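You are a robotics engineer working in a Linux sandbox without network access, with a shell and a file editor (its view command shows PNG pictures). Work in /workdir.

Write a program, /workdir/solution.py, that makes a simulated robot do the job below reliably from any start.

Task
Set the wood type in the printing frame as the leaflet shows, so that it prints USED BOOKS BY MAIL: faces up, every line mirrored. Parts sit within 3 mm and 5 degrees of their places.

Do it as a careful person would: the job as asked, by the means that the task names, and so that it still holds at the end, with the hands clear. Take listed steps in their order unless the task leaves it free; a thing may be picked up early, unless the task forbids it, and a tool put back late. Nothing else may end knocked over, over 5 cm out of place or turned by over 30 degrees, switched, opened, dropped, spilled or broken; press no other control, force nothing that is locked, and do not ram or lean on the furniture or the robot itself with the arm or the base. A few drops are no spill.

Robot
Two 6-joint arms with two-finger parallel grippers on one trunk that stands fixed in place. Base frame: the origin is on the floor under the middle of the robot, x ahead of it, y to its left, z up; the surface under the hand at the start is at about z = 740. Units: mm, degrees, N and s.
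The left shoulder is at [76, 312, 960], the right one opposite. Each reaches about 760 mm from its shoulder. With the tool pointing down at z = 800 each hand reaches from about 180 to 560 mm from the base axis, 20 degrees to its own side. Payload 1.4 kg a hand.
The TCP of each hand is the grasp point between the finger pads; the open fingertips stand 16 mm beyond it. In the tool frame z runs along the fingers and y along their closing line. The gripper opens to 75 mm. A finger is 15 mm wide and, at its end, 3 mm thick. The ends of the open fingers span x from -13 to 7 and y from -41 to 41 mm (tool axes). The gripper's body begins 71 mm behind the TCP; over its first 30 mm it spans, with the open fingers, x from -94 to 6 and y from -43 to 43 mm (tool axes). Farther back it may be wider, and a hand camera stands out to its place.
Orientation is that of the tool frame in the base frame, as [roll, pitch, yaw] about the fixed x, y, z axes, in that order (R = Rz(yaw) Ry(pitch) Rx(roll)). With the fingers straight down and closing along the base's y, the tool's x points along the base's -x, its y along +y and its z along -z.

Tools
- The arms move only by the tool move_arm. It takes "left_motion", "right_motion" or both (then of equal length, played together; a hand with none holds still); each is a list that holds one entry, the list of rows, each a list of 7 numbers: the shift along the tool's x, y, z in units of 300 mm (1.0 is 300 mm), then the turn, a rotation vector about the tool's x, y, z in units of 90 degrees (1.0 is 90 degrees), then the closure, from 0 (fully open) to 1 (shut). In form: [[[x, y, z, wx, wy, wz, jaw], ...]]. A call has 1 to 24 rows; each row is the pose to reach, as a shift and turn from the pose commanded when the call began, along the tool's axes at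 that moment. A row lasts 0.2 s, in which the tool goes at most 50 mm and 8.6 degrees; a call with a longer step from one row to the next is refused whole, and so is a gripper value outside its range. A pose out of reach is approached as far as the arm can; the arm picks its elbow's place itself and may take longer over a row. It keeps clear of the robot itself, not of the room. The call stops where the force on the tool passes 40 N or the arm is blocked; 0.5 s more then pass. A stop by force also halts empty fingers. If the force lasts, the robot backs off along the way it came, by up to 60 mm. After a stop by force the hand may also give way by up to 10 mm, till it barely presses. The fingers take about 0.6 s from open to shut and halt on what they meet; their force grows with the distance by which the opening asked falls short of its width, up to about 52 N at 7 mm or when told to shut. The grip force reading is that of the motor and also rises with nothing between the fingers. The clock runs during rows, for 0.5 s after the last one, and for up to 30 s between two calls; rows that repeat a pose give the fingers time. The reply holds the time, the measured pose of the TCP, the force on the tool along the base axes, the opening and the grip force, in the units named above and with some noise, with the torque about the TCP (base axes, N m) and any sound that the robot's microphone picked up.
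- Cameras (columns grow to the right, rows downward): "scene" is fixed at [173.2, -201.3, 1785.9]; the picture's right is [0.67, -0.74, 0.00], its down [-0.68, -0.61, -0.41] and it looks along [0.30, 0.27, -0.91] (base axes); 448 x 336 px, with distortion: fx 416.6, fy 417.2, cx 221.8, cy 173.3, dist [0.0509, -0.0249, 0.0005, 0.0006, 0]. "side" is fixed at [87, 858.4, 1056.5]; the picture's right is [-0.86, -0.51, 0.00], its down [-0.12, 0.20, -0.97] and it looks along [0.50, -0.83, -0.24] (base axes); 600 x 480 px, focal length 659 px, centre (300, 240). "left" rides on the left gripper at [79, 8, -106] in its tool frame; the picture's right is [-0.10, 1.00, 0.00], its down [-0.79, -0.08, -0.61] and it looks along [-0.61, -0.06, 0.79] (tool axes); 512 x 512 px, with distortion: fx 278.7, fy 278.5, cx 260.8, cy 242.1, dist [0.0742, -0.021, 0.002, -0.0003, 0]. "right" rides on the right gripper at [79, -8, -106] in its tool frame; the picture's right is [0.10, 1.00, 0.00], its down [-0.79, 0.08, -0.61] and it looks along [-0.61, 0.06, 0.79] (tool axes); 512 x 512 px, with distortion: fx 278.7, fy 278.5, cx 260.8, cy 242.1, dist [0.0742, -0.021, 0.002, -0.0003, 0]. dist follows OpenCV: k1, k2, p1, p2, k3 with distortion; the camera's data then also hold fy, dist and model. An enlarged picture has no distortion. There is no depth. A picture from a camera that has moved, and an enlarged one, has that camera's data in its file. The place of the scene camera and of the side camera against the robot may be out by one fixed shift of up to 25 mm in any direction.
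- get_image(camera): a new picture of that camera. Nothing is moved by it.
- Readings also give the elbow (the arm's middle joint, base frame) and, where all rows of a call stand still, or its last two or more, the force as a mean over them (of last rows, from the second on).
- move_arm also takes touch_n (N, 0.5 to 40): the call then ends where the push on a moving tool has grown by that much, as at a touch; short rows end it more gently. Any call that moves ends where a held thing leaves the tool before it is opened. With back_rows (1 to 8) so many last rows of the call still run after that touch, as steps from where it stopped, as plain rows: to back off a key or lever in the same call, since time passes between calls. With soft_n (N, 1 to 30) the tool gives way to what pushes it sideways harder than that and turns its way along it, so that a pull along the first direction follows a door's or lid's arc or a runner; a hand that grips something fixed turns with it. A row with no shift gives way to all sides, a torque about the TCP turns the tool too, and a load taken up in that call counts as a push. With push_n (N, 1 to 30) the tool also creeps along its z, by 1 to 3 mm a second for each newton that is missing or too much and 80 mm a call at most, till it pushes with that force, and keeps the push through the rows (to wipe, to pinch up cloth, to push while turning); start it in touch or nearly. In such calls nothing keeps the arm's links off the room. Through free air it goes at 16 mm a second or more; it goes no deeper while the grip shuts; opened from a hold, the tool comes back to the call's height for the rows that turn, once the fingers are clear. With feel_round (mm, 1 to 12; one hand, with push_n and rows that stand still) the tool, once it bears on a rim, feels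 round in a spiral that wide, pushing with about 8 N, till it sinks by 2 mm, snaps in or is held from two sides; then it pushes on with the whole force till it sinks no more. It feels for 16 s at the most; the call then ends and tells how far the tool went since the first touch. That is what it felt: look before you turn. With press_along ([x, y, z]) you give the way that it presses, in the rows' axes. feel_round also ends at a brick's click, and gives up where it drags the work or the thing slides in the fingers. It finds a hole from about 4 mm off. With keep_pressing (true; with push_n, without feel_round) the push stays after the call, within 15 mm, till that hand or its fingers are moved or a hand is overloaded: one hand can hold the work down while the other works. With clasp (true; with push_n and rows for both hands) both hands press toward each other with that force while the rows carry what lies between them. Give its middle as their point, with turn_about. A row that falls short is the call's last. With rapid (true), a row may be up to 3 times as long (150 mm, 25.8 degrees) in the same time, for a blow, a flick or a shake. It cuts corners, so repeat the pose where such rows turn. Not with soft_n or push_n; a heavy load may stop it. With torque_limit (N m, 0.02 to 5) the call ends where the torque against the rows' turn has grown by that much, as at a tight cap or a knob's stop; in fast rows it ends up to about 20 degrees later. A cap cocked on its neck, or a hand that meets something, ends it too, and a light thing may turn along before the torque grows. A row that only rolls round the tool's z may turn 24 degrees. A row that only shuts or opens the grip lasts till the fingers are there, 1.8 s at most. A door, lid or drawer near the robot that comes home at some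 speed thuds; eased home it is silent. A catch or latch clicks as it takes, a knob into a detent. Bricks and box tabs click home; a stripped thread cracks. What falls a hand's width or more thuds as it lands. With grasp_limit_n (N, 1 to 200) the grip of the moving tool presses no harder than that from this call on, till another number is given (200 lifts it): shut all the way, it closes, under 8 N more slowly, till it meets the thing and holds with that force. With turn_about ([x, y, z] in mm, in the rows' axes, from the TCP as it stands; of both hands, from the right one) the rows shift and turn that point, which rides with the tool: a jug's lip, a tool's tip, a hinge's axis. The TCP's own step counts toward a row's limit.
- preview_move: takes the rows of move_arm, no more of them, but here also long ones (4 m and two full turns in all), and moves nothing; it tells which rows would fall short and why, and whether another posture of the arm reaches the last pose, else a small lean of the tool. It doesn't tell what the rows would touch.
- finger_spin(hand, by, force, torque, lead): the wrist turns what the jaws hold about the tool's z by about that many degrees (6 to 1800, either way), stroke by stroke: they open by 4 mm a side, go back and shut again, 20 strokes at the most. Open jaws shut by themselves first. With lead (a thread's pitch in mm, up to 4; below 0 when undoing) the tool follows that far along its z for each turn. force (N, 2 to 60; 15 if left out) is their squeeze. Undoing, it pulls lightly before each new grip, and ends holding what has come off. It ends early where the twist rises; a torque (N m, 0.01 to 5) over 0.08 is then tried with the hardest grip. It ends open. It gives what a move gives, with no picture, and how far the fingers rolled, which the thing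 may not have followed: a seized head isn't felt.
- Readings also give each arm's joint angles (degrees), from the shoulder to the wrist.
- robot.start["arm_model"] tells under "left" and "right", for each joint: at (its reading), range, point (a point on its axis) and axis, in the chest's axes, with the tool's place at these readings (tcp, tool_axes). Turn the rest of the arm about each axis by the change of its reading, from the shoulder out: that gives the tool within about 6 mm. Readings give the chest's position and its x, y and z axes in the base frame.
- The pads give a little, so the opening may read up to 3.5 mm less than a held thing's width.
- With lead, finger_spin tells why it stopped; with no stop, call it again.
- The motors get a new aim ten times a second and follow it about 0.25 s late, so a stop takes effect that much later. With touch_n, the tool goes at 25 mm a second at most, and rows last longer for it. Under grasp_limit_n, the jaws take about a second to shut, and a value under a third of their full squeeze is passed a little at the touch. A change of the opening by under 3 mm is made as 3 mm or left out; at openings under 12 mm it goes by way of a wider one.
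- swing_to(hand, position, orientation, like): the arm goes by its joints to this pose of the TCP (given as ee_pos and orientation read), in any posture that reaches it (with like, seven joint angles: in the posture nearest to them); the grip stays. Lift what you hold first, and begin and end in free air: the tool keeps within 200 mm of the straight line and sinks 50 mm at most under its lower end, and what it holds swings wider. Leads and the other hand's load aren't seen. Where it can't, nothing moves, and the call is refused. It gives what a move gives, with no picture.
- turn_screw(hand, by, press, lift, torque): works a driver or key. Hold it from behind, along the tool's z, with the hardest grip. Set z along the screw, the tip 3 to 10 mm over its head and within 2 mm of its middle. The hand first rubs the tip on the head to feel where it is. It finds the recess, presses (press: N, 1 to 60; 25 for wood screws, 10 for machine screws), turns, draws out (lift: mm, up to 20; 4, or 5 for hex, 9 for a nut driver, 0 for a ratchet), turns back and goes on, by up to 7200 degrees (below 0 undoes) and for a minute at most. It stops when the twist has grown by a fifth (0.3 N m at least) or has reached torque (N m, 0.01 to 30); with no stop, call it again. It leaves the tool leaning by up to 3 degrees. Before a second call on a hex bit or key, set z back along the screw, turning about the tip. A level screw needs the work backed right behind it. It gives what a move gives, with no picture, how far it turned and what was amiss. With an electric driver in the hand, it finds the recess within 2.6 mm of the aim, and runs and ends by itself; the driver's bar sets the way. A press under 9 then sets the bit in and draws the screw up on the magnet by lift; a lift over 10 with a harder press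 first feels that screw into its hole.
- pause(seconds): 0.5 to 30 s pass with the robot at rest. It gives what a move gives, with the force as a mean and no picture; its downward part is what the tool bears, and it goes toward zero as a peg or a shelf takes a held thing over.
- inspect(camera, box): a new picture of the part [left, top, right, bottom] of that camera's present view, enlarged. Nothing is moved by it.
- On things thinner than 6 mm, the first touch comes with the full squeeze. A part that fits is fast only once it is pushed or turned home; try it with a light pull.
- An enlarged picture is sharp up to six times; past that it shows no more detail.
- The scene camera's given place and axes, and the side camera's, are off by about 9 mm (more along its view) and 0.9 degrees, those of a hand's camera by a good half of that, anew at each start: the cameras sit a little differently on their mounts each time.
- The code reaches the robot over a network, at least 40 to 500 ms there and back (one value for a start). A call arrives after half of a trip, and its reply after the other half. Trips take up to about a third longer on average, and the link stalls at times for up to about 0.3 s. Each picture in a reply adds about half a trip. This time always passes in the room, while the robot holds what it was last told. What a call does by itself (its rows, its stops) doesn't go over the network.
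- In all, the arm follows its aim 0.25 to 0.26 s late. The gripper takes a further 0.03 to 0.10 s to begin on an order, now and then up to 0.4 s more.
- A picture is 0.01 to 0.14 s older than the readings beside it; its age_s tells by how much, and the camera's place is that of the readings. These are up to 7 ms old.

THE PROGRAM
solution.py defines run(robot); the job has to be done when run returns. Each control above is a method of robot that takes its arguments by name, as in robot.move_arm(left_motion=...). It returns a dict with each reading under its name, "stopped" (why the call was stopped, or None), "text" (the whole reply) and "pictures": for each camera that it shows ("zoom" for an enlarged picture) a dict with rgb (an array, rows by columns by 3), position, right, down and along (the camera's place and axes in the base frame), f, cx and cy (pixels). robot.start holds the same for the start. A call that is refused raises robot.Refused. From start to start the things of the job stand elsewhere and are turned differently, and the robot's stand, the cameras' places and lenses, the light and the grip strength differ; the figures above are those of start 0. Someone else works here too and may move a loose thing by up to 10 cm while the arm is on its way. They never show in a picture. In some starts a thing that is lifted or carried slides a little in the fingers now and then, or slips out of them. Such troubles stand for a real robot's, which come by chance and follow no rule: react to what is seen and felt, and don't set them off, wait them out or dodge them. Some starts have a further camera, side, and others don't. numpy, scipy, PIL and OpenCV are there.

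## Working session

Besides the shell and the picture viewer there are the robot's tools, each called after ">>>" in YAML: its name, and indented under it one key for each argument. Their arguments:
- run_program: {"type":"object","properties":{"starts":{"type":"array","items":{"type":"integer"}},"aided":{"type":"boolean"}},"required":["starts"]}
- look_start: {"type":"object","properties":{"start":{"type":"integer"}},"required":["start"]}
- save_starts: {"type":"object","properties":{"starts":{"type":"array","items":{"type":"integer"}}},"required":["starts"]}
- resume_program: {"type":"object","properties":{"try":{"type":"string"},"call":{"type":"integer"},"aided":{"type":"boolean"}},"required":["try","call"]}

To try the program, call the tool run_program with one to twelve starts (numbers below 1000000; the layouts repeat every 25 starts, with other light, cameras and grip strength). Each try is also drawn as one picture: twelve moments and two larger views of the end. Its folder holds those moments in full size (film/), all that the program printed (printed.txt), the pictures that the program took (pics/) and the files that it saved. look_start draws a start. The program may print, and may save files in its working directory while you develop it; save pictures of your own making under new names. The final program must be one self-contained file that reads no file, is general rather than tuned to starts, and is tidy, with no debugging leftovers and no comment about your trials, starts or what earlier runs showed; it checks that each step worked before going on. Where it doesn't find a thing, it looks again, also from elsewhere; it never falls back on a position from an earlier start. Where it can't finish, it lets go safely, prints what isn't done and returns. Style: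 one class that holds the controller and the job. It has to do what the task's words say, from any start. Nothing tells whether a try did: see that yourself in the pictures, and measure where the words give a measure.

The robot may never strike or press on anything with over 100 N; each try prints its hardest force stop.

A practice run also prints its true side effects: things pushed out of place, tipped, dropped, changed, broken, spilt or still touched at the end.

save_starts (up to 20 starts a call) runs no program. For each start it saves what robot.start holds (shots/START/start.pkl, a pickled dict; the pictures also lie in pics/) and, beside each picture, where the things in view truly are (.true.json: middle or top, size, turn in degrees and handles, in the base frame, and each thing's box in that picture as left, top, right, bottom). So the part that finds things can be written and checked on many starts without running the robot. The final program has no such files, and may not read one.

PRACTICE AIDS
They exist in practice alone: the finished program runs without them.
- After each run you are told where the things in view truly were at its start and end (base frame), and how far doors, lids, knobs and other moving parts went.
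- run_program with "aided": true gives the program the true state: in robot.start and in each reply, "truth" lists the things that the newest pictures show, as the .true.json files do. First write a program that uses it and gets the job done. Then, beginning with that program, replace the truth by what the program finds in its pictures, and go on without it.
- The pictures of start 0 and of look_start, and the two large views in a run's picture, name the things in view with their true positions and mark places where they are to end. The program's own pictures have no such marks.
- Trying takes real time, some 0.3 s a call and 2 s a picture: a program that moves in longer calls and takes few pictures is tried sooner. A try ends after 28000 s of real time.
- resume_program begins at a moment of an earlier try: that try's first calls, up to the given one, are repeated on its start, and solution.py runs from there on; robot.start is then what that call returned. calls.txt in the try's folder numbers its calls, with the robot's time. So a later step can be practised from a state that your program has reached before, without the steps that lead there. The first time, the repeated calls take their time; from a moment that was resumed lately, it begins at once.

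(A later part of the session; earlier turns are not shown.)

```bash
cd /workdir && cat src/c_job.py
```

```text
# ---------------------------------------------------------------- the controller and the job

WORK_X, WORK_Y = 372.0, 60.0        # how far ahead, and at most aside, the frame's slots are all in reach
TRANSIT = 46.0                      # height over the table at which things are carried
HOVER = 31.0                        # height over a grip from which the hand looks at it
GRIP_N = 20
MISHAPS = 25
HOOK_TILT = 9.0


class Typesetter:
    """Looks with the cameras, moves the arms and sets the type. A failed step raises RuntimeError."""

    def __init__(self, robot):
        self.robot = robot
        start = robot.start
        chest = pose(Rotation.from_matrix(np.transpose(start["chest axes"])).as_matrix(), start["chest position"])
        self.lenses = {name: start["pictures"][name] for name in ("scene", "left", "right")}
        self.gains = {"scene": white_balance(self.lenses["scene"]["rgb"]), "left": np.ones(3), "right": np.ones(3)}
        self.arms = {name: NS(name=name, side=side, chain=make_chain(start["arm_model"][name], chest), flaws=np.zeros(12),
                              mount=np.zeros(6), lead=np.zeros(6), jaw=0., tips=[], block=None, hold=None, width=0.,
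                              parked=False)
                     for name, side in (("left", 1), ("right", -1))}
        self.take_readings(start)
        for arm in self.arms.values():
            arm.command = arm.read
            arm.eye = inv(arm.read) @ camera_pose(self.lenses[arm.name])
        self.table = TABLE
        self.scene_fix = np.eye(4)
        self.frame = NS(shape=frame_shape(), T=None)
        self.sightings, self.frame_places = [], []
        self.shapes, self.slots = {}, []
        for y, depth, letters, widths in LINES:
            row = []
            for k, (letter, width) in enumerate(zip(letters, widths)):
                shape = self.shapes.setdefault((letter, depth), block_shape(letter, width, depth))
                row.append(NS(shape=shape, x=sum(widths[:k]) + width / 2 - HALF_ROW, y=y, row=row, index=k, seat=None))
            self.slots += row
        self.loose = []
        self.spots = []

    # ------------------------------------------------------------ moving

    def take_readings(self, reply):
        for name, arm in self.arms.items():
            arm.read = pose(Rotation.from_euler("xyz", reply[name + "_orientation"], degrees=True).as_matrix(),
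                            reply[name + "_ee_pos"])
            arm.q = np.radians(reply[name + "_joint angles"])[JOINTS]
            arm.opening, arm.force = reply[name + "_width"], np.array(reply[name + "_wrist_force"])

    def hand(self, arm):
        return true_pose(arm.chain, arm.flaws, arm.q, arm.read)

    def as_read(self, arm, T):
        """The joint angles and the pose that the arm reads when its hand truly is at T."""
        T = shift(*-arm.flaws[9:]) @ T
        q = inverse(arm.chain, T)
        read = q - joint_error(arm.chain, arm.flaws, q)
        return read, forward(arm.chain, read)[0] @ inv(forward(arm.chain, q)[0]) @ T

    def strain(self, arm, *poses):
        """How near the poses bring the arm to the ends of its joints; infinite if one is out of reach."""
        worst = 0
        for T in poses:
            body = apply(T, HAND)
            if (body[:, 2] < np.where(body[:, 0] < BEAM_FRONT, BEAM_TOP, self.table + 36)).any():
                return np.inf
            q = inverse(arm.chain, shift(*-arm.flaws[9:]) @ T)
            if q[2] < arm.chain.limits[2, 0]:
                return np.inf
            q = q - joint_error(arm.chain, arm.flaws, q)
            room = np.degrees(np.minimum(q - arm.chain.limits[:, 0], arm.chain.limits[:, 1] - q)) - JOINT_MARGIN
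            if room.min() < 0:
                return np.inf
            worst = max(worst, np.clip(1 - room / [10, 10, 25, 10, 10, 12], 0, 1).sum())
        return worst

    def reaches(self, arm, *poses):
        return self.strain(arm, *poses) < np.inf

    def drive(self, arm, poses, step=35, free=True, **options):
        """Lead the hand through true poses. In free air, learn by how much the arm trails its command."""
        def with_lead(T):
            return pose(rotation(np.radians(arm.lead[3:])) @ T[:3, :3], T[:3, 3] + arm.lead[:3])

        commands = [arm.command]
        for T in poses:
            last = commands[-1]
            d = offset(last, with_lead(self.as_read(arm, T)[1]))
            count = int(max(norm(d[:3]) / step, norm(d[3:]) / min(8, step / 2))) + 1
            commands += [nudge(last, d * (k + 1) / count) for k in range(count)]
        commands = commands[1:] + commands[-1:] * (3 if step > 20 else 1)
        for first in range(0, len(commands), 22):
            batch = commands[first:first + 22]
            rows = [[*(offset(arm.command, T) / [300, 300, 300, 90, 90, 90]).tolist(), arm.jaw] for T in batch]
            reply = self.robot.move_arm(**{arm.name + "_motion": [rows]}, **options)
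            self.take_readings(reply)
            arm.command, arm.parked = batch[-1], False
            if reply["stopped"]:
                arm.command = arm.read
                raise RuntimeError(f"the {arm.name} arm stopped: {reply['stopped']}")
        if free:
            arm.lead = np.r_[arm.command[:3, 3] - arm.read[:3, 3], turn_of(arm.command @ inv(arm.read))]

    def move(self, arm, poses, tolerance, step=35):
        """Drive through free air, then correct till the hand is within tolerance (mm) of the last pose."""
        for _ in range(4):
            self.drive(arm, poses, step)
            miss = offset(poses[-1], self.hand(arm))
            if max(norm(miss[:3]), 2 * norm(miss[3:])) < tolerance:
                return
            if norm(arm.lead[:3]) > 35:
                break
            poses = poses[-1:]
        if norm(miss[:3]) > tolerance + 4:
            arm.lead = np.zeros(6)
            self.drive(arm, [self.hand(arm)])
            raise RuntimeError(f"the {arm.name} hand is held up")

    def lifted(self, arm, T):
        """T, raised where needed so that the hand and its load pass over the type and the robot's beam."""
        points = np.vstack([finger_points(75, sign) for sign in (-1, 1)])
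        if arm.block:
            points = np.vstack([points, apply(arm.hold, arm.block.shape.corners)])
        body = apply(T, HAND)
        rises = [0, self.table + TRANSIT - apply(T, points)[:, 2].min(), *(BEAM_TOP - body[body[:, 0] < BEAM_FRONT, 2])]
        return shift(0, 0, max(rises)) @ T

    def travel(self, arm, goal, tolerance=4):
        """Go up, across by the joints and down to goal, with the other arm out of the way."""
        for other in self.arms.values():
            if other is not arm:
                self.park(other)
        self.fly(arm, goal, tolerance)

    def fly(self, arm, goal, tolerance):
        ends = [self.lifted(arm, T) for T in (self.hand(arm), goal)]
        q0, q1 = (inverse(arm.chain, T) for T in ends)
        d = offset(*ends)
        count = int(max(norm(d[:3]) / 36, norm(d[3:]) / 7, np.degrees(abs(q1 - q0).max()) / 7)) + 1
        shares = (1 - np.cos(np.pi * np.arange(1, count) / count)) / 8 + .75 * np.arange(1, count) / count
        between = [self.lifted(arm, forward(arm.chain, q0 + share * (q1 - q0))[0]) for share in shares]
        self.move(arm, [ends[0], *between, ends[1], goal], tolerance, 45)

    def park(self, arm):
        if not arm.parked:
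            self.fly(arm, pose(downward(0), [260, 400 * arm.side, self.table + 170]), 15)
            arm.parked = True

    def grip(self, arm, opening, force=200):
        arm.jaw = 1 - min(opening, 75) / 75
        self.take_readings(self.robot.move_arm(**{arm.name + "_motion": [[[0, 0, 0, 0, 0, 0, arm.jaw]]]}, grasp_limit_n=force))

    # ------------------------------------------------------------ looking

    def camera(self, name, picture=None):
        """The true pose of a camera, now or when it took the picture."""
        if name == "scene":
            return self.scene_fix @ camera_pose(picture or self.lenses[name])
        arm = self.arms[name]
        read = camera_pose(picture) if picture else arm.read @ arm.eye
        return nudge(true_pose(arm.chain, arm.flaws, arm.q, read), arm.mount)

    def look(self, name, centre, radius):
        """An enlarged picture of the ball about centre, with the camera's own hand blanked out."""
        lens = self.lenses[name]
        size = np.array(np.shape(lens["rgb"])[1::-1])
        x, y, z = apply(inv(self.camera(name)), centre)
        ring = np.array([[x, y]]) + radius * norm([x, y, z]) / max(z, 1) * np.array([[-1, 0], [1, 0], [0, -1], [0, 1]])
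        ring = np.clip(ring / max(z, 1), -1, 1)
        ring *= 1 + lens["dist"][0] * (ring ** 2).sum(1, keepdims=True)
        ring = ring * lens["f"] + [lens["cx"], lens["cy"]]
        extent = np.clip(np.ptp(ring, axis=0), size / 6, size)
        low = np.clip((ring.min(0) + ring.max(0) - extent) / 2, 0, size - extent)
        picture = self.robot.inspect(camera=name, box=np.r_[low, low + extent].astype(int).tolist())["pictures"]["zoom"]
        view = make_view(picture, self.camera(name, picture), self.gains[name])
        view.read = camera_pose(picture)
        if name in self.arms:
            arm = self.arms[name]
            for sign in (-1, 1):
                blank_out(view, apply(self.hand(arm), finger_points(arm.opening, sign, 1.5)))
            blank_out(view, apply(self.hand(arm), list(product((10, -94), (-90, 90), (-66, -80)))))
        return view

    def viewpoints(self, arm, target, distances):
        """Poses from which the hand's camera sees target clear of the fingers, the most upright first."""
        heading = np.degrees(np.arctan2(*(target - arm.chain.points[0])[1::-1]))
        found = []
        for lean, sway, yaw, distance in product((0, 12, 24, 34), (0, -16, 16), (-20, 20, -60, 60, -100, 100), distances):
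            R = about("z", heading) @ about("y", -lean) @ about("x", sway) @ downward(yaw)
            T = pose(R, target - R @ (distance * np.array([-.2, 0, .98]) + arm.eye[:3, 3]))
            if T[2, 3] > self.table + 100 and self.strain(arm, T) < .6:
                found.append(T)
        return found

    def on_table(self, T):
        """T made level and put on the table."""
        return pose(about("z", yaw_of(T)), [T[0, 3], T[1, 3], self.table])

    def set_type(self, frame):
        return [NS(shape=slot.shape, T=frame @ slot.seat) for slot in self.slots if slot.seat is not None]

    def spot_frame(self, view, centre, half, yaws):
        """The frame as the picture shows it within half of centre, or None."""
        def settle(T, reaches):
            for reach in reaches:
                found = fit(view, self.frame.shape, T, [20, 20, 15, 3, 3, 8], reach, self.set_type(T))
                T = found.T
            return found

        for T in match_frame(view, centre, half, yaws)[:5]:
            found = settle(T, (10, 3))
            if found.score > .5:
                along = [settle(found.T @ shift(slip, 0, 0), (5, 2)) for slip in (-14, 14)]
                found = max([found, *along], key=lambda body: body.score)
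            if found.score > .65:
                return found
        return None

    def find_frame(self):
        """Search the table for the frame, from above and then with the hands."""
        for arm in self.arms.values():
            self.park(arm)
        middle = np.array([430, 0, self.table])
        for name in ("scene", *self.arms):
            if name in self.arms:
                self.travel(self.arms[name], self.viewpoints(self.arms[name], middle, (380, 320))[0])
            found = self.spot_frame(self.look(name, middle, 300), middle, 240, range(0, 360, 6))
            if found:
                closer = self.spot_frame(self.look(name, found.T[:3, 3], 150), found.T[:3, 3], 15, [yaw_of(found.T)])
                self.frame.T = self.on_table((closer or found).T)
                return
        raise RuntimeError("the printing frame is not to be seen")

    # ------------------------------------------------------------ calibrating

    def see_fingertips(self, arm):
        """Picture the fingertips over bare table: they tell where the camera sits on the hand."""
        for x, y in ((280, 350), (240, 420), (230, 300)):
            self.travel(arm, pose(downward(0), [x, y * arm.side, self.table + 130]), 10)
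            arm.tips = []
            for opening in (24, 60):
                self.grip(arm, opening)
                view = self.look(arm.name, apply(self.hand(arm), [5, 0, 15]), 52)
                view.T = arm.eye
                points = np.array([[5.5, sign * (arm.opening / 2 + 1.7), 15.5] for sign in (-1, 1)])
                pixels = fingertips(view, project(view, points))
                if pixels is not None:
                    arm.tips.append(NS(f=view.f, c=view.c, points=points, pixels=pixels))
            solved = least_squares(lambda mount: self.mount_misses(arm, mount), np.zeros(6))
            if len(arm.tips) == 2 and solved.cost < 25:
                arm.mount = solved.x
                self.gains[arm.name] = white_balance(view.rgb)
                return
        arm.tips = []
        raise RuntimeError(f"the {arm.name} fingertips are not to be seen")

    def mount_misses(self, arm, mount):
        T = nudge(arm.eye, mount)
        return np.concatenate([mount / [6, 6, 8, .6, .6, .6]] + [
            ((project(NS(T=T, f=tip.f, c=tip.c), tip.points) - tip.pixels) / tip.f * 700).ravel() for tip in arm.tips])

    def calibrate(self):
        """Fit the arms' flaws, the cameras' mounts and the frame's places to all sightings of the frame.

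        Sightings that disagree with the rest are dropped.
        """
        arms = list(self.arms.values())

        def unpack(x):
            return ({arm.name: np.split(x[18 * k:18 * k + 18], [12]) for k, arm in enumerate(arms)},
                    [pose(about("z", yaw), [px, py, x[36]]) for px, py, yaw in x[37:].reshape(-1, 3)])

        def misses(x):
            values, places = unpack(x)
            out = [[(x[36] - TABLE) / 1], (x - guess)[37:] / 50]
            for arm in arms:
                flaws, mount = values[arm.name]
                out += [flaws / [1, 1.5, 1.5, 3, 3, 3, 4, 4, 4, 15, 15, 10], self.mount_misses(arm, mount)]
            for seen in self.sightings:
                flaws, mount = values[seen.name]
                camera = nudge(true_pose(self.arms[seen.name].chain, flaws, seen.q, seen.read), mount)
                out.append(seen.weight @ offset(places[seen.place], camera @ seen.frame))
            return np.concatenate(out)

        guess = x = np.concatenate([np.r_[arm.flaws, arm.mount] for arm in arms] + [[self.table]]
                                   + [[T[0, 3], T[1, 3], yaw_of(T)] for T in self.frame_places])
        while self.sightings:
            solved = least_squares(misses, x, max_nfev=4)
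            x, errors = solved.x, norm(solved.fun[-6 * len(self.sightings):].reshape(-1, 6), axis=1)
            if errors.max() < 5:
                break
            del self.sightings[errors.argmax()]
        values, self.frame_places = unpack(x)
        for arm in arms:
            arm.flaws, arm.mount = values[arm.name]
        self.table, self.frame.T = x[36], self.frame_places[-1]

    def sight_frame(self, arm):
        view = self.look(arm.name, self.frame.T[:3, 3], 175)
        found = self.spot_frame(view, self.frame.T[:3, 3], 70, yaw_of(self.frame.T) + np.arange(-16, 17, 4))
        if found:
            spread = 4 * inv(found.info) + np.diag(np.square([1, 1, .7, .2, .2, .25]))
            self.sightings.append(NS(name=arm.name, q=arm.q, read=view.read, frame=inv(view.T) @ found.T,
                                     weight=np.linalg.cholesky(inv(spread)).T, place=len(self.frame_places) - 1))
        return found

    def study_frame(self, count):
        """Look at the frame from count postures of each arm, as unlike as can be, and calibrate."""
        place = len(self.frame_places)
        self.frame_places.append(self.frame.T)
        for arm in self.arms.values():
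            options = self.viewpoints(arm, self.frame.T[:3, 3], (270, 330))
            joints = np.array([inverse(arm.chain, T) for T in options]) * [1, 1, 1, 1, 1.5, .4]
            chosen = [0]
            while len(chosen) < count:
                chosen.append(int(norm(joints[:, None] - joints[chosen], axis=2).min(1).argmax()))
            for k in sorted(chosen, key=lambda k: joints[k, 5]):
                self.travel(arm, options[k], 20)
                self.sight_frame(arm)
        self.calibrate()
        agreed = [seen.name for seen in self.sightings if seen.place == place]
        if any(agreed.count(name) < count - 1 for name in self.arms):
            self.sightings = [seen for seen in self.sightings if seen.place != place]
            del self.frame_places[place]
            raise RuntimeError("the views of the frame do not agree")
        self.align_scene()

    def align_scene(self):
        """Tie the scene camera to the arms by the frame that both see."""
        for arm in self.arms.values():
            self.park(arm)
        found = self.spot_frame(self.look("scene", self.frame.T[:3, 3], 190), self.frame.T[:3, 3], 70, [yaw_of(self.frame.T)])
        if found:
            self.scene_fix = self.frame.T @ inv(pose(about("z", yaw_of(found.T)), found.T[:3, 3])) @ self.scene_fix

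    # ------------------------------------------------------------ bringing the frame within reach

    def clash(self, T, opening, bodies):
        """How many of a set of points on the fingers come within a millimetre of the bodies."""
        sections = ((16, -7, 3.5), (11, -12, 5), (5, -18, 7), (-5, -28, 10), (-20, -43, 15))
        points = apply(T, [(x, sign * (opening / 2 + y), z) for z, back, thick in sections
                           for x in np.linspace(back, 6, 6) for y in (0, thick) for sign in (-1, 1)])
        count = 0
        for body in bodies:
            if norm(body.T[:2, 3] - T[:2, 3]) < 180:
                inside = apply(inv(body.T), points)[:, None]
                top = body.shape.high + [1, 1, TYPE_H - BODY_H if body.shape.glyph else 0]
                count += ((inside > body.shape.low - 1) & (inside < top)).all(2).any(1).sum()
        return count

    def way_to_work(self):
        x, y = self.frame.T[:2, 3]
        return np.array([WORK_X - x, np.clip(y, -WORK_Y, WORK_Y) - y, 0])

    def wall_grip(self, route):
        """The arm and the grip on a wall of the frame that best draw it along route."""
        F = self.frame.T
        way = F[:3, :3].T @ route / norm(route)
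        walls = [(x, y, yaw) for x in np.linspace(-66, 66, 7) for y in (-84, 84) for yaw in (0, 180)]
        walls += [(x, y, yaw) for x in (-90, 90) for y in (-58, -8, 0, 8, 58) for yaw in (-90, 90)]
        options = []
        for (x, y, yaw), tilt in product(walls, (0, -14, 14, -28, 28)):
            cost = abs(x * way[1] - y * way[0]) + abs(tilt) + 80 * (x * way[0] + y * way[1] < 0)
            options.append((cost, F @ pinch_pose(downward(yaw, tilt), [x, y], FLOOR + 2)))
        for (_, T), arm in product(sorted(options, key=lambda option: option[0]), self.arms.values()):
            if (self.reaches(arm, *(shift(*step) @ T for step in [(0, 0, 0), (0, 0, 40), route]))
                    and not self.clash(T, 32, self.obstacles())):
                return arm, T
        raise RuntimeError("no wall of the frame can be gripped")

    def draw_frame(self):
        """Draw the frame by a wall to where it can be filled."""
        route = self.way_to_work()
        arm, T = self.wall_grip(route)
        self.grip(arm, 32)
        self.travel(arm, shift(0, 0, 40) @ T)
        found = self.spot_frame(self.look(arm.name, self.frame.T[:3, 3], 170), self.frame.T[:3, 3], 10, [yaw_of(self.frame.T)])
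        if not found or norm(found.T[:3, 3] - self.frame.T[:3, 3]) > 12:
            return self.find_frame()
        T = shift(*(found.T - self.frame.T)[:2, 3], 0) @ T
        self.move(arm, [shift(0, 0, 20) @ T], 2)
        self.drive(arm, [T], 10, free=False)
        self.grip(arm, 0)
        rest = arm.lead
        try:
            for _ in range(50):
                here = self.hand(arm)[:3, 3]
                left = (T[:3, 3] + route - here)[:2]
                if norm(left) < 4 or norm(arm.force[:2]) > 30 or not 8 < arm.opening < 20:
                    break
                ahead = np.r_[left * min(1, 14 / norm(left)), np.clip((arm.force[2] + 4) * .7, -3, 6)]
                self.drive(arm, [pose(T[:3, :3], here + ahead)], 10)
        finally:
            arm.lead = rest
            self.drive(arm, [self.hand(arm)], 12, free=False)
            self.grip(arm, 32)
        self.frame.T = self.on_table(self.hand(arm) @ inv(T) @ self.frame.T)
        self.drive(arm, [shift(0, 0, 40) @ self.hand(arm)], 15)
        self.refind_frame(arm)

    def refind_frame(self, arm):
        self.travel(arm, self.viewpoints(arm, self.frame.T[:3, 3], (300, 250))[0], 10)
        found = self.spot_frame(self.look(arm.name, self.frame.T[:3, 3], 260), self.frame.T[:3, 3], 130, range(0, 360, 6))
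        if found:
            self.frame.T = self.on_table(found.T)
        else:
            self.find_frame()

    def fetch_frame(self):
        for _ in range(5):
            if norm(self.way_to_work()) < 18:
                return
            self.draw_frame()
        raise RuntimeError("the frame does not come within reach")
```

```bash
cd /workdir && cat src/d_blocks.py
```

```text
    # ------------------------------------------------------------ finding the blocks

    def obstacles(self, but=None):
        return [self.frame, *self.set_type(self.frame.T), *(block for block in self.loose if block is not but)]

    def missing(self):
        """The shapes of the blocks that are neither set nor known to lie anywhere."""
        wanted = [slot.shape for slot in self.slots if slot.seat is None]
        for block in self.loose:
            wanted = without(wanted, block.shape)
        return wanted

    def on_frame(self, point, margin):
        return (np.abs(apply(inv(self.frame.T), point)[:2]) < np.array([97, 91]) + margin).all()

    def unknown_wood(self, view, centre, half):
        for known in self.obstacles()[1:]:
            blank_out(view, apply(known.T, known.shape.corners + np.sign(known.shape.corners - [0, 0, 1]) * [2, 2, 3]))
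        return sorted((point for point in wood_patches(view, centre, half) if point[0] > BEAM_FRONT - 30
                       and min(norm((point - arm.chain.points[0])[:2]) for arm in self.arms.values()) < 720),
                      key=lambda point: point[0] + abs(point[1]) / 3)

    def identify(self, view, point, tipped):
        """Add the block at point to the loose ones, if it is one of those missing and shows clearly."""
        shapes = {shape.name: shape for shape in self.missing()}.values()
        options = [(shape, about("z", yaw) @ R) for shape in shapes for R in (TIPPED if tipped else [np.eye(3)])
                   for yaw in range(0, 360, 9)]
        for level in (FLOOR, RIM, FLOOR + TYPE_H) if self.on_frame(point, 10) else (2,):
            found = options and recognise(view, point + [0, 0, level], 20, options, self.obstacles())
            if found and in_full_view(view, found) and all(norm(middle(found) - middle(b)) > 12 for b in self.obstacles()[1:]):
                self.loose.append(found)
                return

    def scan(self, name, centre, half, tipped):
        """Look closely at each patch of wood that a camera shows within half of centre."""
        patches = self.unknown_wood(self.look(name, centre, half), centre, half)
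        while patches and self.missing():
            group = [point for point in patches if norm(point - patches[0]) < 118]
            aim = (np.min(group, 0) + np.max(group, 0)) / 2
            view = self.look(name, aim + [0, 0, BODY_H], 95)
            tried = []
            for _ in range(14):
                fresh = [point for point in self.unknown_wood(view, aim, 95) if norm(point - aim) < 80
                         and all(norm(point - other) > 8 for other in tried)]
                if fresh:
                    tried.append(fresh[0])
                    self.identify(view, fresh[0], tipped)
            patches = [point for point in patches[1:] if norm(point - aim) > 65]

    def survey(self):
        """Find all loose blocks: from above first, then with the hands' cameras, upright ones before tipped ones."""
        before, self.loose = self.loose, []
        for arm in self.arms.values():
            self.park(arm)
        centre = np.array([430, 0, self.table])
        self.find_spots(self.look("scene", centre, 420))
        for tipped in (False, True):
            if self.missing():
                self.scan("scene", centre, 600, tipped)
        for arm in self.arms.values():
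            for x, y in ((330, 60), (560, 80), (590, 290), (560, 450), (330, 300)):
                centre = np.array([x, y * arm.side, self.table])
                for T in self.viewpoints(arm, centre, (330, 270))[:1] if self.missing() else ():
                    self.travel(arm, T, 20)
                    for tipped in (False, True):
                        if self.missing():
                            self.scan(arm.name, centre, 190, tipped)
        for block in self.loose:
            if block.shape.letter in SYMMETRIC and tilt_of(block.T) < 45:
                earlier = [b for b in before if b.shape is block.shape and norm(middle(b) - middle(block)) < 130]
                if block.T[:3, 1] @ (earlier[0].T[:3, 1] if earlier else [1, 0, 0]) < 0:
                    block.T = block.T @ pose(about("z", 180))

    def find_spots(self, view):
        """List places to put a block down, with how uneven the table looks there."""
        self.spots = []
        for x, y in product(range(230, 520, 47), range(-282, 283, 47)):
            image, valid = rectify(view, np.array([x, y, self.table]), 38, 3)
            colours = chroma(cv2.blur(image, (3, 3))).reshape(-1, 2)
            self.spots.append(NS(place=np.array([x, y, self.table]), doubt=12 * colours.std(0).sum() + 3 * (not valid.all())))

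    def sight(self, arm, block):
        """Measure anew where a loose block lies. False if it lies the other way round than was thought."""
        foot = np.r_[middle(block)[:2], apply(block.T, block.shape.corners)[:, 2].min()]
        view = self.look(arm.name, middle(block), 60)
        ends = (0,) if block.shape.letter in SYMMETRIC else (0, 180)
        fits = [recognise(view, foot, 18, [(block.shape, about("z", turn) @ block.T[:3, :3] @ about("z", end))
                                           for turn in (-8, 0, 8)], self.obstacles(block)) for end in ends]
        if not any(fits):
            raise RuntimeError(f"the {block.shape.name} block is no longer where it lay")
        k = np.argmax([found.score + .04 * (end == 0) if found else 0 for found, end in zip(fits, ends)])
        block.T = fits[k].T
        if tilt_of(block.T) < 4:
            block.T = pose(about("z", yaw_of(block.T)), block.T[:3, 3])
        return k == 0

    # ------------------------------------------------------------ planning

    def grips(self, block):
        """The ways in which a hand can take a block where it lies, the best first."""
        size = np.array([block.shape.width, block.shape.depth, BODY_H])
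        others, ways = self.obstacles(block), []
        for axis, sign, tilt in product((0, 1), (1, -1), (0, 10, -10, 20, -20, 28, -28, 36)):
            y = sign * block.T[:3, axis]
            if abs(y[2]) > .5:
                continue
            x = np.cross(y, [0, 0, 1]) / norm(y[:2])
            base = pose(np.c_[x, y, np.cross(x, y)], middle(block))
            top = np.abs(base[:3, 2] @ block.T[:3, :3]) @ size / 2
            for bite, slack in product((9, 6.5) if axis and tilt_of(block.T) < 45 else (11, 6.5), (8, 5, 3)):
                T = base @ pinch_pose(downward(0, tilt), [0, 0], top - bite)
                if not self.clash(T, size[axis] + 2 * slack, others):
                    for arm in self.arms.values():
                        cost = abs(tilt) / 8 + (8 - slack) / 3 + (bite < 9) + 2 * self.strain(arm, T, shift(0, 0, HOVER) @ T)
                        ways.append(NS(arm=arm, hold=inv(T) @ block.T, width=size[axis], slack=slack, cost=cost,
                                       direct=axis == 1 and abs(tilt) <= 20 and tilt_of(block.T) < 20))
                    break
        return sorted((way for way in ways if way.cost < np.inf), key=lambda way: way.cost)

    def hooked(self, slot, side, x, inside, z, tilt):
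        """A block's pose in the frame: tilted toward one long wall of its row, its low edge inside of it and at z."""
        edge = slot.y + side * ((slot.shape.depth + PLAY) / 2 - inside)
        return shift(x, edge, z) @ pose(about("x", -side * tilt)) @ shift(0, -side * slot.shape.depth / 2, 0)

    def slot_strain(self, arm, hold, slot, side):
        seats = (self.hooked(slot, side, slot.x, 0, z, tilt) for z, tilt in ((FLOOR, 0), (RIM, HOOK_TILT), (TRANSIT, HOOK_TILT)))
        return self.strain(arm, *(self.frame.T @ T @ inv(hold) for T in seats))

    def slot_cost(self, arm, hold, slot):
        return 3 * min(self.slot_strain(arm, hold, slot, side) for side in (-1, 1))

    def slot_grips(self, slot):
        """The best grips with which a hand can set a block into slot."""
        ways = []
        for arm, yaw, tilt in product(self.arms.values(), (0, 180), (0, 10, -10, 20, -20)):
            hold = inv(pinch_pose(downward(yaw, tilt), [0, 0], BODY_H - 9))
            ways.append(NS(arm=arm, hold=hold, cost=abs(tilt) / 8 + self.slot_cost(arm, hold, slot)))
        return sorted((way for way in ways if way.cost < np.inf), key=lambda way: way.cost)[:6]

    def resting_poses(self, block, hold):
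        """Poses of a held block on the free spots of the table, as upright as the hand's tilt allows."""
        lean = np.degrees(np.arctan2(-hold[0, 2], -hold[2, 2]))
        tilt = np.clip(lean, -28, 40)
        points = np.vstack([apply(hold, block.shape.corners), finger_points(0, 1)])
        others = [middle(b) for b in self.loose if b is not block]
        for spot in self.spots:
            if not self.on_frame(spot.place, 52) and all(norm(spot.place - other) > 75 for other in others):
                for yaw in range(0, 360, 30):
                    R = downward(yaw, tilt)
                    place = spot.place - np.r_[(R @ hold[:3, 3])[:2], (points @ R.T)[:, 2].min()]
                    yield NS(T=pose(R, place) @ hold, cost=spot.doubt + abs(lean - tilt) / 3)

    def best_rest(self, block, way, slot):
        """Where to put a block down that is held this way, so that it can best be taken up for slot."""
        onward = self.slot_grips(slot) if slot else []
        best = NS(T=None, cost=np.inf)
        rests = list(self.resting_poses(block, way.hold))
        for rest in rests:
            rest.cost += (norm(rest.T[:2, 3] - block.T[:2, 3]) + norm(rest.T[:2, 3] - self.frame.T[:2, 3])) / 400
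        for rest in sorted(rests, key=lambda rest: rest.cost):
            if rest.cost > best.cost:
                break
            hand = rest.T @ inv(way.hold)
            rest.cost += 2 * self.strain(way.arm, hand, shift(0, 0, HOVER) @ hand)
            if rest.cost < best.cost and onward and tilt_of(rest.T) < 30:
                hands = [self.on_table(rest.T) @ inv(then.hold) for then in onward]
                rest.cost += min(12, *(then.cost + 2 * self.strain(then.arm, T, shift(0, 0, HOVER) @ T) + .3 * (then.arm is not way.arm)
                                       for then, T in zip(onward, hands)))
            best = min(best, rest, key=lambda option: option.cost)
        return best

    def plan(self, block, slot):
        """The grip for a block's next move, and where it is put down if it cannot go straight into slot."""
        ways = self.grips(block)
        best = NS(cost=np.inf, way=None, rest=None)
        for way in ways if slot else ():
            cost = way.cost + self.slot_cost(way.arm, way.hold, slot) if way.direct else np.inf
            if cost < best.cost:
                best = NS(cost=cost, way=way, rest=None)
        for way in ways:
            if way.cost + 3 < best.cost:
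                rest = self.best_rest(block, way, slot)
                if way.cost + 3 + rest.cost < best.cost:
                    best = NS(cost=way.cost + 3 + rest.cost, way=way, rest=rest.T)
        return best

    # ------------------------------------------------------------ handling the blocks

    def lower(self, arm, goal):
        """Sink to goal, unless something is in the way."""
        self.drive(arm, [goal], 12, free=False)
        if self.hand(arm)[2, 3] - goal[2, 3] > 5:
            raise RuntimeError(f"something is under the {arm.name} hand")

    def rise(self, arm):
        self.drive(arm, [self.lifted(arm, shift(0, 0, 3) @ self.hand(arm))], 14)

    def holding(self, arm):
        return arm.block is not None and abs(arm.opening + 1 - arm.width) < 3.5

    def release(self, arm, slack):
        self.grip(arm, arm.width + 2 * slack)
        arm.block = None
        self.rise(arm)

    def measure_hold(self, arm, view, others):
        """Measure how the block sits between the fingers; it may have slid or swung. False if it does not show."""
        if not self.holding(arm):
            raise RuntimeError(f"the {arm.block.shape.name} block has slipped from the fingers")
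        across = np.abs(arm.hold[1, :3]) > .7
        sigma = np.r_[np.where(across, 1.5, 4), np.where(across, 6, 1.5)]
        hand, best = self.hand(arm), None
        for slide, swing in product((0, 4, -4), (0, 12, -12)):
            guess = hand @ shift(0, 0, 12 + slide) @ pose(about("y", swing)) @ shift(0, 0, -12) @ arm.hold
            found = fit(view, arm.block.shape, guess, sigma, 3.5, others, held=True)
            if best is None or found.score > best.score + .03:
                best = found
            if best.score > .8:
                break
        if best.score > .55:
            arm.hold, arm.block.T = inv(hand) @ best.T, best.T
        return best.score > .55

    def pick(self, block, way):
        """Take a block up. False if the close look calls for another plan."""
        arm = way.arm
        self.grip(arm, way.width + 2 * way.slack)
        self.travel(arm, shift(0, 0, HOVER) @ block.T @ inv(way.hold), 3)
        for _ in range(5):
            if not self.sight(arm, block):
                return False
            goal = block.T @ inv(way.hold)
            miss = offset(shift(0, 0, HOVER) @ goal, self.hand(arm))
            if norm(miss[:2]) < 1 + way.slack / 5 and abs(miss[2]) < 6 and norm(miss[3:]) < 2.5:
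                break
            self.move(arm, [shift(0, 0, HOVER) @ goal], 1.2)
        self.lower(arm, goal)
        self.move(arm, [goal], 1.5, 12)
        self.grip(arm, 0, GRIP_N)
        arm.block, arm.width, arm.hold = block, way.width, way.hold
        self.loose = without(self.loose, block)
        if not self.holding(arm):
            raise RuntimeError(f"the fingers missed the {block.shape.name} block")
        self.rise(arm)
        return True

    def put_down(self, arm, target):
        """Put the held block on the table at target."""
        block, planned = arm.block, arm.hold
        self.travel(arm, shift(0, 0, HOVER) @ target @ inv(planned), 3)
        self.measure_hold(arm, self.look(arm.name, apply(self.hand(arm), [0, 0, 15]), 50), [])
        goal = target @ inv(arm.hold)
        if tilt_of(target) > 4 or not self.reaches(arm, goal):
            goal = target @ inv(planned)
        lowest = apply(goal, np.vstack([apply(arm.hold, block.shape.corners), finger_points(arm.width, 1)]))[:, 2].min()
        goal = shift(0, 0, self.table - lowest - .5) @ goal
        self.lower(arm, goal)
        block.T = self.hand(arm) @ arm.hold
        self.release(arm, 8)
        if tilt_of(block.T) < 15:
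            block.T = self.on_table(block.T)
            self.loose.append(block)
        else:
            self.survey()

    # ------------------------------------------------------------ setting the type

    def see_row(self, arm, slot):
        """A close picture of a slot, and the frame as it shows there."""
        view = self.look(arm.name, apply(self.frame.T, [slot.x, slot.y, RIM]), 90)
        held = [NS(shape=arm.block.shape, T=self.hand(arm) @ arm.hold)] if arm.block else []
        T = self.frame.T
        for reach in (5, 2):
            found = fit(view, self.frame.shape, T, [4, 4, 3, .5, .5, 1], reach, self.set_type(T) + held)
            T = found.T
        if found.score < .5 or norm(T[:3, 3] - self.frame.T[:3, 3]) > 9:
            raise RuntimeError("the frame is no longer where it stood")
        return view, T

    def see_held(self, arm, slot):
        """The frame's pose, and the held block's pose in it."""
        view, frame = self.see_row(arm, slot)
        if not self.measure_hold(arm, view, [NS(shape=self.frame.shape, T=frame), *self.set_type(frame)]):
            raise RuntimeError(f"the {arm.block.shape.name} block is not seen between the fingers")
        return frame, inv(frame) @ arm.block.T

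    def align(self, arm, slot, seat, tolerance):
        """Look and correct till the held block is at seat in the frame. Gives the frame's pose."""
        for _ in range(6):
            frame, block = self.see_held(arm, slot)
            if (np.abs(offset(seat, block)) < tolerance).all():
                return frame
            goal = frame @ seat @ inv(arm.hold)
            if not self.reaches(arm, goal):
                break
            self.move(arm, [goal], .9, 10)
        raise RuntimeError(f"the {slot.shape.name} block cannot be brought over its slot")

    def room(self, slot):
        """From where to where along the row there is room for a slot's block."""
        before = [s.seat[0, 3] + s.shape.width / 2 for s in slot.row[:slot.index] if s.seat is not None]
        after = [s.seat[0, 3] - s.shape.width / 2 for s in slot.row[slot.index:] if s.seat is not None]
        return max([-HALF_ROW, *before]), min([HALF_ROW, *after])

    def insert(self, arm, slot):
        """Hook the block's low edge behind a long wall, swing it level, sink it and slide it up to its neighbour."""
        start, end = self.room(slot)
        clear, pushed = start + 3.5 + slot.shape.width / 2, slot.x - 4.5
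        x = pushed if end - clear - slot.shape.width / 2 < 3 else clear
        if x == pushed and slot.index == 0:
            x = clear = (start + end) / 2
        sides = sorted((-1, 1), key=lambda side: self.slot_strain(arm, arm.hold, slot, side))
        sides = [side for side in sides if self.slot_strain(arm, arm.hold, slot, side) < np.inf]
        for side in (sides * 4)[:4]:
            high, low = (self.hooked(slot, side, clear, 3, z, HOOK_TILT) for z in (FLOOR + TYPE_H + 6, RIM + 3))
            self.travel(arm, self.frame.T @ high @ inv(arm.hold), 2)
            frame = self.align(arm, slot, high, [2.5, 4, 4, 3, 3, 3])
            self.move(arm, [frame @ low @ inv(arm.hold)], .9, 10)
            frame = self.align(arm, slot, low, [1.5, 1.2, 1.2, 1.5, 1.2, .7])
            bite = apply(inv(arm.hold), finger_points(arm.width, 1))[:, 2].min()
            depth = max(FLOOR + .5, RIM + 1 - bite)
            if depth > RIM - 6:
                raise RuntimeError(f"the {slot.shape.name} block sits too deep between the fingers")
            steps = [(3, RIM + 3, HOOK_TILT), (3, RIM - 2.5, HOOK_TILT), (-4, RIM - 2.5, HOOK_TILT), (-4, RIM - 4, 0), (-3, depth, 0)]
            path = [frame @ self.hooked(slot, side, x, *step) @ inv(arm.hold) for step in steps for _ in range(2)]
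            self.drive(arm, path, 5, free=False)
            frame, block = self.see_held(arm, slot)
            if apply(block, slot.shape.corners[::2])[:, 2].max() < RIM - 3:
                self.drive(arm, [frame @ shift(pushed, slot.y, depth) @ inv(arm.hold)] * 2, 4, free=False)
                self.release(arm, 4.5)
                if not self.check_seat(*self.see_row(arm, slot), slot):
                    raise RuntimeError(f"the {slot.shape.name} block does not sit in its slot")
                return
            self.rise(arm)
        raise RuntimeError(f"the {slot.shape.name} block does not go into its slot")

    def check_seat(self, view, frame, slot):
        """Whether the picture shows the slot's block flat on the floor of its slot."""
        slot.seat = None
        others = [NS(shape=self.frame.shape, T=frame), *self.set_type(frame)]
        found = max((fit(view, slot.shape, frame @ shift(slot.x + gap, slot.y, FLOOR), [3, 1, 2, 2, 2, 2], 2.5, others)
                     for gap in (.5, 4)), key=lambda body: body.score)
        miss = offset(frame @ shift(slot.x + 2.5, slot.y, FLOOR), found.T)
        if found.score > .6 and (np.abs(miss) < [4.5, 1.5, 2.2, 3.5, 3.5, 3]).all():
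            slot.seat = shift(slot.x + max(0, 2.5 + miss[0]), slot.y, FLOOR)
        return slot.seat is not None

    def proofread(self):
        """Look at the frame from above, and from elsewhere if in doubt, and note which slots are filled."""
        expected = [slot for slot in self.slots if slot.seat is not None]
        unsure = list(self.slots)
        for arm in self.arms.values():
            self.travel(arm, self.viewpoints(arm, self.frame.T[:3, 3], (300, 260))[0], 10)
            view = self.look(arm.name, self.frame.T[:3, 3], 135)
            found = self.spot_frame(view, self.frame.T[:3, 3], 20, [yaw_of(self.frame.T)])
            if found:
                self.frame.T = self.on_table(found.T)
                unsure = [slot for slot in unsure if not self.check_seat(view, found.T, slot)]
                if all(slot.seat is not None for slot in expected):
                    return
        if not found:
            raise RuntimeError("the frame is no longer where it stood")

    # ------------------------------------------------------------ the job

    def advance(self, slot):
        """Make the next move toward filling slot: clear the way, regrip its block or set it."""
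        if self.room(slot)[1] - slot.x < slot.shape.width / 2 + 1:
            crowding = next(s for s in slot.row[slot.index:] if s.seat is not None)
            self.loose.append(NS(shape=crowding.shape, T=self.frame.T @ crowding.seat))
            crowding.seat = None
        strays = [block for block in self.loose if self.on_frame(middle(block), 25)]
        blocks = sorted(strays, key=lambda block: -block.T[2, 3])[:1] or [b for b in self.loose if b.shape is slot.shape]
        if not blocks:
            raise RuntimeError(f"the {slot.shape.name} block is not to be seen")
        moves = [(block, self.plan(block, slot if block.shape is slot.shape and len(strays) < 2 else None)) for block in blocks]
        block, move = min(moves, key=lambda option: option[1].cost)
        for neighbour in without(self.loose, block):
            if move.way is None and norm(middle(neighbour) - middle(block)) < 70:
                move = self.plan(neighbour, None)
                block = neighbour if move.way else block
        if move.way is None:
            raise RuntimeError(f"the {block.shape.name} block cannot be gripped")
        if self.pick(block, move.way):
            if move.rest is None:
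                self.insert(move.way.arm, slot)
            else:
                self.put_down(move.way.arm, move.rest)

    def free_hands(self):
        """Lift the hands off the work and put down what they hold."""
        for arm in self.arms.values():
            if self.holding(arm):
                self.rise(arm)
                arm.block.T = self.hand(arm) @ arm.hold
                rest = self.best_rest(arm.block, NS(arm=arm, hold=arm.hold), None)
                if rest.T is None:
                    raise RuntimeError(f"there is no place to put the {arm.block.shape.name} block down")
                for spot in self.spots:
                    spot.doubt += 2 * (norm(spot.place[:2] - rest.T[:2, 3]) < 60)
                self.put_down(arm, rest.T)
            elif not arm.parked:
                arm.block = None
                self.grip(arm, max(arm.opening + 6, 24))
                self.rise(arm)

    def take_stock(self):
        """Get ready, at the start or after a mishap: free the hands, then see how everything stands."""
        self.free_hands()
        for arm in self.arms.values():
            if len(arm.tips) < 2:
                self.see_fingertips(arm)
        self.find_frame()
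        if not self.frame_places:
            self.study_frame(6)
        if len(self.frame_places) < 2:
            self.fetch_frame()
            self.study_frame(4)
        else:
            self.proofread()
            if not all(self.slot_grips(slot) for slot in self.slots if slot.seat is None):
                self.fetch_frame()
        self.survey()

    def work(self):
        for _ in range(MISHAPS):
            try:
                self.take_stock()
                for _ in range(90):
                    if all(slot.seat is not None for slot in self.slots):
                        self.proofread()
                    empty = [slot for slot in self.slots if slot.seat is None]
                    if not empty:
                        for arm in self.arms.values():
                            self.park(arm)
                        print("The type is set.")
                        return
                    self.advance(empty[0])
            except (RuntimeError, self.robot.Refused) as mishap:
                print(f"Taking stock again: {mishap}.")
        self.give_up()

    def give_up(self):
        try:
            self.free_hands()
            for arm in self.arms.values():
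                self.park(arm)
        except (RuntimeError, self.robot.Refused) as mishap:
            print(f"The hands are not clear: {mishap}.")
        print("Not set:", ", ".join(slot.shape.name for slot in self.slots if slot.seat is None))


def run(robot):
    Typesetter(robot).work()
```

```bash
cd /workdir && cat dev/harness.py dev/build.sh dev/lib.py dev/job.py dev/show.py; ls dev runs tmp
```

```text
# ======================= development harness =======================
import gzip, pickle, time, os, traceback, functools
np.set_printoptions(precision=1, suppress=True, linewidth=220)
class Proxy:
    def __init__(s, r, n=0):
        s.r = r; s.n = n; s.start = r.start; s.Refused = r.Refused; s.last = r.start; s.clock = 0; s.truth = None
    def __getattr__(s, k):
        f = getattr(s.r, k)
        def call(**a):
            out = f(**a); s.n += 1
            if out.get('truth'): s.truth = out['truth']
            if 'left_ee_pos' in out: s.last = out; s.clock = out.get('clock', 0)
            if out.get('stopped'): log('   STOP', out['stopped'])
            return out
        return call
P = None; DEPTH = [0]; VIEWS = []; T0 = time.time(); LOG = []
def log(*a):
    LOG.append(f'[{P.n} {P.clock:.0f}s] ' + ' ' * DEPTH[0] + ' '.join(str(x) for x in a))
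    with open('log.txt', 'a') as f: f.write(LOG[-1] + '\n')
def short(x):
    if isinstance(x, np.ndarray) and x.shape == (4, 4): return f'<{x[:3,3]} y{yaw_of(x):.1f} t{tilt_of(x):.1f}>' if x[2,2] > -.5 else f'<{x[:3,3]} ty{yaw_of(x@pose(downward(0))):.1f} t{180-tilt_of(x):.1f}>'
    if isinstance(x, NS):
        if hasattr(x, 'chain'): return x.name
        if hasattr(x, 'rgb'): return 'view'
        if hasattr(x, 'letter'): return x.name
        if hasattr(x, 'row'): return f'slot({x.shape.name},{x.x:.0f},{x.y:.0f})'
        return '{' + ' '.join(f'{k}={short(v)}' for k, v in vars(x).items() if k not in ('info', 'rank') and not (k == 'shape' and not hasattr(v, 'letter'))) + '}'
    if isinstance(x, (list, tuple)): return '[' + ','.join(short(y) for y in x[:4]) + (',..]' if len(x) > 4 else ']')
    if isinstance(x, (float, np.floating)): return f'{x:.2f}'
    return str(x)
def checkpoint(self, name):
    pickle.dump({k: v for k, v in vars(self).items() if k != 'robot'}, f := gzip.open(f'ck_{P.n}.pkl', 'wb', 1)); f.close(); log('CK', name)
def wrap(name, ck=False, after=None):
    if not hasattr(Typesetter, name): return
    f = getattr(Typesetter, name)
    @functools.wraps(f)
    def g(self, *a, **k):
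        if ck: checkpoint(self, name)
        at = len(LOG); log(name, *map(short, a)) if not after else None; DEPTH[0] += 1
        try:
            out = f(self, *a, **k)
        except Exception as e:
            log('!!', name, repr(e)); raise
        finally:
            DEPTH[0] -= 1
        if after: after(self, out, *a, **k)
        elif out is not None: log(' ->', short(out))
        return out
    setattr(Typesetter, name, g)
def after_drive(self, out, arm, poses, *a, **k):
    H = self.hand(arm)
    log('drive', arm.name, len(poses), short(poses[-1]), 'miss', H[:3, 3] - poses[-1][:3, 3], turn_of(H @ inv(poses[-1])), 'lead', arm.lead, 'F', P.last[arm.name + '_wrist_force'], 'w', arm.opening)
def after_look(self, view, name, *a):
    view.n = P.n; view.fits = []; view.gain = self.gains[name]; view.name = name; VIEWS.append(view); flush(); log('look', name, *map(short, a), 'f', round(view.f))
def flush(all=False):
    while len(VIEWS) > (0 if all else 3):
        v = VIEWS.pop(0)
        os.makedirs('v', exist_ok=True)
        d = dict(vars(v)); d['rgb'] = cv2.imencode('.jpg', np.clip(v.rgb / v.gain + .5, 0, 255).astype(np.uint8), [1, 98, cv2.IMWRITE_JPEG_SAMPLING_FACTOR, cv2.IMWRITE_JPEG_SAMPLING_FACTOR_444])[1]; d['free'] = cv2.imencode('.png', v.free.astype(np.uint8))[1]
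        pickle.dump(d, open(f'v/{v.n}.pkl', 'wb'))
_fit = fit
def fit(view, shape, T, *a, **k):
    out = _fit(view, shape, T, *a, **k)
    if hasattr(view, 'fits'): view.fits.append((getattr(shape, 'letter', None), getattr(shape, 'depth', None), T, out.T, out.score)); view.last = (a[:2], [(getattr(o.shape, 'letter', None), getattr(o.shape, 'depth', None), o.T) for o in (a[2] if len(a) > 2 else ())])
    return out
def after_cal(self, out):
    log('calibrate', 'table', round(self.table, 1), [short(T) for T in self.frame_places], len(self.sightings))
    for a in self.arms.values(): log('   ', a.name, a.flaws, a.mount)
wrap('drive', after=after_drive); wrap('look', after=after_look); wrap('calibrate', after=after_cal)
wrap('grip', after=lambda self, out, arm, *a: log('grip', arm.name, a, arm.opening, P.last[arm.name + '_gripper_force']))
for n_ in ('fetch_frame', 'study_frame', 'advance', 'survey', 'proofread', 'insert', 'take_stock'): wrap(n_, ck=True)
for n_ in 'see_fingertips find_frame spot_frame align_scene wall_grip draw_frame refind_frame plan pick put_down sight scan release free_hands align'.split(): wrap(n_)
def after_hold(self, out, arm, view, others): log('hold', offset(pose(np.round(arm.hold[:3, :3])), arm.hold), 'score', round(max(f[4] for f in view.fits if f[0] is not None), 2), len(view.fits))
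wrap('measure_hold', after=after_hold)
wrap('see_row', after=lambda self, out, *a: log('row', offset(self.frame.T, out[1]), round(out[0].fits[-1][4], 2)))
wrap('see_held', after=lambda self, out, arm, slot: log('held', offset(shift(slot.x, slot.y, FLOOR), out[1])))
def after_seat(self, out, view, frame, slot):
    f = max(view.fits[-2:], key=lambda f: f[4]); log('seat', short(slot), out, offset(frame @ shift(slot.x, slot.y, FLOOR), f[3]), round(f[4], 2))
wrap('check_seat', after=after_seat)
_ident = Typesetter.identify
def identify(self, view, point, tipped):
    n = len(self.loose); k = len(view.fits); _ident(self, view, point, tipped)
    log('identify', point, short(self.loose[-1]) if len(self.loose) > n else None, [(f[0], f[1], round(yaw_of(f[3])), round(float(f[4]), 2)) for f in view.fits[k:]])
Typesetter.identify = identify
def run(robot):
    global P
    P = Proxy(robot, RESUME[1] if RESUME else 0)
    if RESUME:
        job = Typesetter.__new__(Typesetter); vars(job).update(pickle.load((gzip.open if open(fn := f'{RESUME[0]}/ck_{RESUME[1]}.pkl', 'rb').read(1) == b'\x1f' else open)(fn, 'rb'))); job.robot = P; upgrade(job)
    else:
        job = Typesetter(P)
    try:
        dev_main(job)
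    except Exception:
        print(traceback.format_exc()[-900:]); log(traceback.format_exc())
    checkpoint(job, 'end'); flush(True)
    print('set', sum(s.seat is not None for s in job.slots), 'real', round(time.time() - T0), 's; calls', P.n, '; mishaps', sum('!!' in l for l in LOG))

def upgrade(job):
    for key, shape in [*job.shapes.items(), (None, job.frame.shape)]:
        vars(shape).update(vars(block_shape(shape.letter, shape.width, shape.depth) if key else frame_shape()))
    for k, v in vars(Typesetter(job.robot)).items() if 'pictures' in job.robot.start and len(job.robot.start['pictures']) > 2 else ():
        vars(job).setdefault(k, v)
#!/bin/bash
# build.sh [final | dev "python body" [run call]]
cd /workdir
cat src/a_geom.py src/b_vision.py src/c_job.py src/d_blocks.py > solution.py
if [ "$1" = dev ]; then
  cat dev/harness.py >> solution.py
  if [ -n "$3" ]; then echo "RESUME=('/workdir/runs/$3',$4)" >> solution.py; else echo "RESUME=None" >> solution.py; fi
  echo "def dev_main(job):" >> solution.py
  echo "${2:-job.work()}" | sed 's/^/    /' >> solution.py
fi
python3 -c "import ast;ast.parse(open('solution.py').read())"
import sys,time,pickle,glob; sys.path.insert(0,'/workdir/dev')
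for f in ('a_geom','b_vision'): exec(open(f'/workdir/src/{f}.py').read())
from sheet import sheet
np.set_printoptions(precision=2,suppress=True,linewidth=200)
def overlay(view, bodies, S=1.5, others=(), held=False):
    im=cv2.resize(np.clip(view.rgb*(.6+.4*view.free[...,None]),0,255).astype(np.uint8),None,fx=S,fy=S,interpolation=cv2.INTER_CUBIC)
    for b in bodies:
        if b is None: continue
        e=visible_edges(view,b,[o for o in [*others,*bodies] if o is not b and o is not None],True)
        for u in project(view,apply(b.T,e.points)):
            cv2.circle(im,tuple(np.round(((u+.5)*S-.5)*16).astype(int).tolist()),14,(0,255,0),-1,shift=4)
    return im
def readT(r,h): return pose(Rotation.from_euler('xyz', r[h + '_orientation'], degrees=True).as_matrix(), r[h + '_ee_pos'])
SH={}
for y,d,ls,ws in LINES:
    for l,w in zip(ls,ws): SH[l,d]=block_shape(l,w,d)
def loadview(run,n):
    d=pickle.load(open(f'/workdir/runs/{run}/v/{n}.pkl','rb'))
    d['rgb']=(cv2.imdecode(d['rgb'],1)*d.get('gain',1)).astype(np.float32); d['free']=cv2.imdecode(d['free'],0).astype(np.float32)
    return NS(**d)
def loadck(run,n=None):
    if n is None: n=max(int(f.split('_')[-1][:-4]) for f in glob.glob(f'/workdir/runs/{run}/ck_*.pkl'))
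    import gzip; fn=f'/workdir/runs/{run}/ck_{n}.pkl'
    return NS(**pickle.load((gzip.open if open(fn,'rb').read(1)==b'\x1f' else open)(fn,'rb')))
FR=frame_shape()
def shape_of(l,d): return FR if l is None else SH[l,d]

def found_overlay(view,b,others,S=2,held=True):
    im=cv2.resize(np.clip(view.rgb*1.3,0,255).astype(np.uint8),None,fx=S,fy=S,interpolation=cv2.INTER_CUBIC)
    e=visible_edges(view,b,others,held); uv=project(view,apply(b.T,e.points)); way,w,plain=find_edges(view,uv,e,2)
    scale=view.f/norm(b.T[:3,3]-view.T[:3,3])
    for u,wa,ww,p in zip(uv,way,w,plain):
        col=(0,0,255) if p else (0,255,0) if abs(wa)<max(1,.35*scale) and ww>.25 else (255,255,0) if ww>.25 else (255,0,0)
        cv2.circle(im,tuple(np.round(((u+.5)*S-.5)*16).astype(int).tolist()),24,col,-1,shift=4)
    return im
exec(open('/workdir/dev/lib.py').read())
exec(open('/workdir/src/c_job.py').read()+open('/workdir/src/d_blocks.py').read())
def mkjob(s=0):
    return Typesetter(NS(start=pickle.load(open(f'/workdir/shots/{s}/start.pkl','rb'))))
def ckjob(run,n=None):
    j=mkjob(); vars(j).update(vars(loadck(run,n))); return j
exec(open('/workdir/dev/lib.py').read())
from PIL import Image
import os
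if os.path.exists('/workdir/tmp/show.png'): os.remove('/workdir/tmp/show.png')
run=sys.argv[1]; ims=[]; S=int(os.environ.get('S',480))
for n in sys.argv[2:]:
    k='b'
    if ':' in n: n,k=n.split(':')
    v=loadview(run,n)
    if k=='b':
        blocks=[f for f in v.fits if f[0] is not None]; frames=[f for f in v.fits if f[0] is None]
        fits=frames[-1:]+([max(blocks,key=lambda f:f[4])] if blocks else [])
    else: fits=v.fits[-int(k):] if int(k) else []
    bodies=[NS(shape=shape_of(l,d),T=T1) for l,d,T0,T1,s in fits]
    print(n,' '.join(f'{l}:{s:.2f}' for l,d,T0,T1,s in v.fits[:14]))
    im=overlay(v,bodies,S/max(v.rgb.shape[:2])); c=np.zeros((S,S,3),np.uint8); c[:im.shape[0],:im.shape[1]]=im[:S,:S]
    cv2.putText(c,str(n),(5,25),0,.9,(255,0,255),2); ims.append(c)
while len(ims)%3 and len(ims)>3: ims.append(ims[0]*0)
Image.fromarray(np.vstack([np.hstack(ims[i:i+3]) for i in range(0,len(ims),3)])).save('/workdir/tmp/show.png')
dev:
base.py
build.sh
dbg.py
e1.py
e2.py
e3.py
e4.py
e5.py
ex.py
harness.py
job.py
lib.py
sheet.py
show.py
t1.py
t10.py
t11.py
t12.py
t13.py
t14.py
t15.py
t16.py
t17.py
t18.py
t19.py
t2.py
t3.py
t4.py
t5.py
t6.py
t7.py
t8.py
t9.py
t_blocks.py
t_frame.py
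t_geom.py
t_glyph.py
t_glyph2.py
t_kin.py
t_stick.py
vis.py

runs:
002_start0
003_start1
004_start0
005_start0
006_start0
007_start0
008_start0
009_start0
010_start1
011_start1
012_start1
013_start1
014_start1
015_start1
016_start1
017_start1
018_start1
019_start0
019_start1

tmp:
a.png
all1.pkl
b.png
body.py
fT.pkl
gm.pkl
obs.pkl
rect.pkl
scenes.png
show.png
tips.png
```

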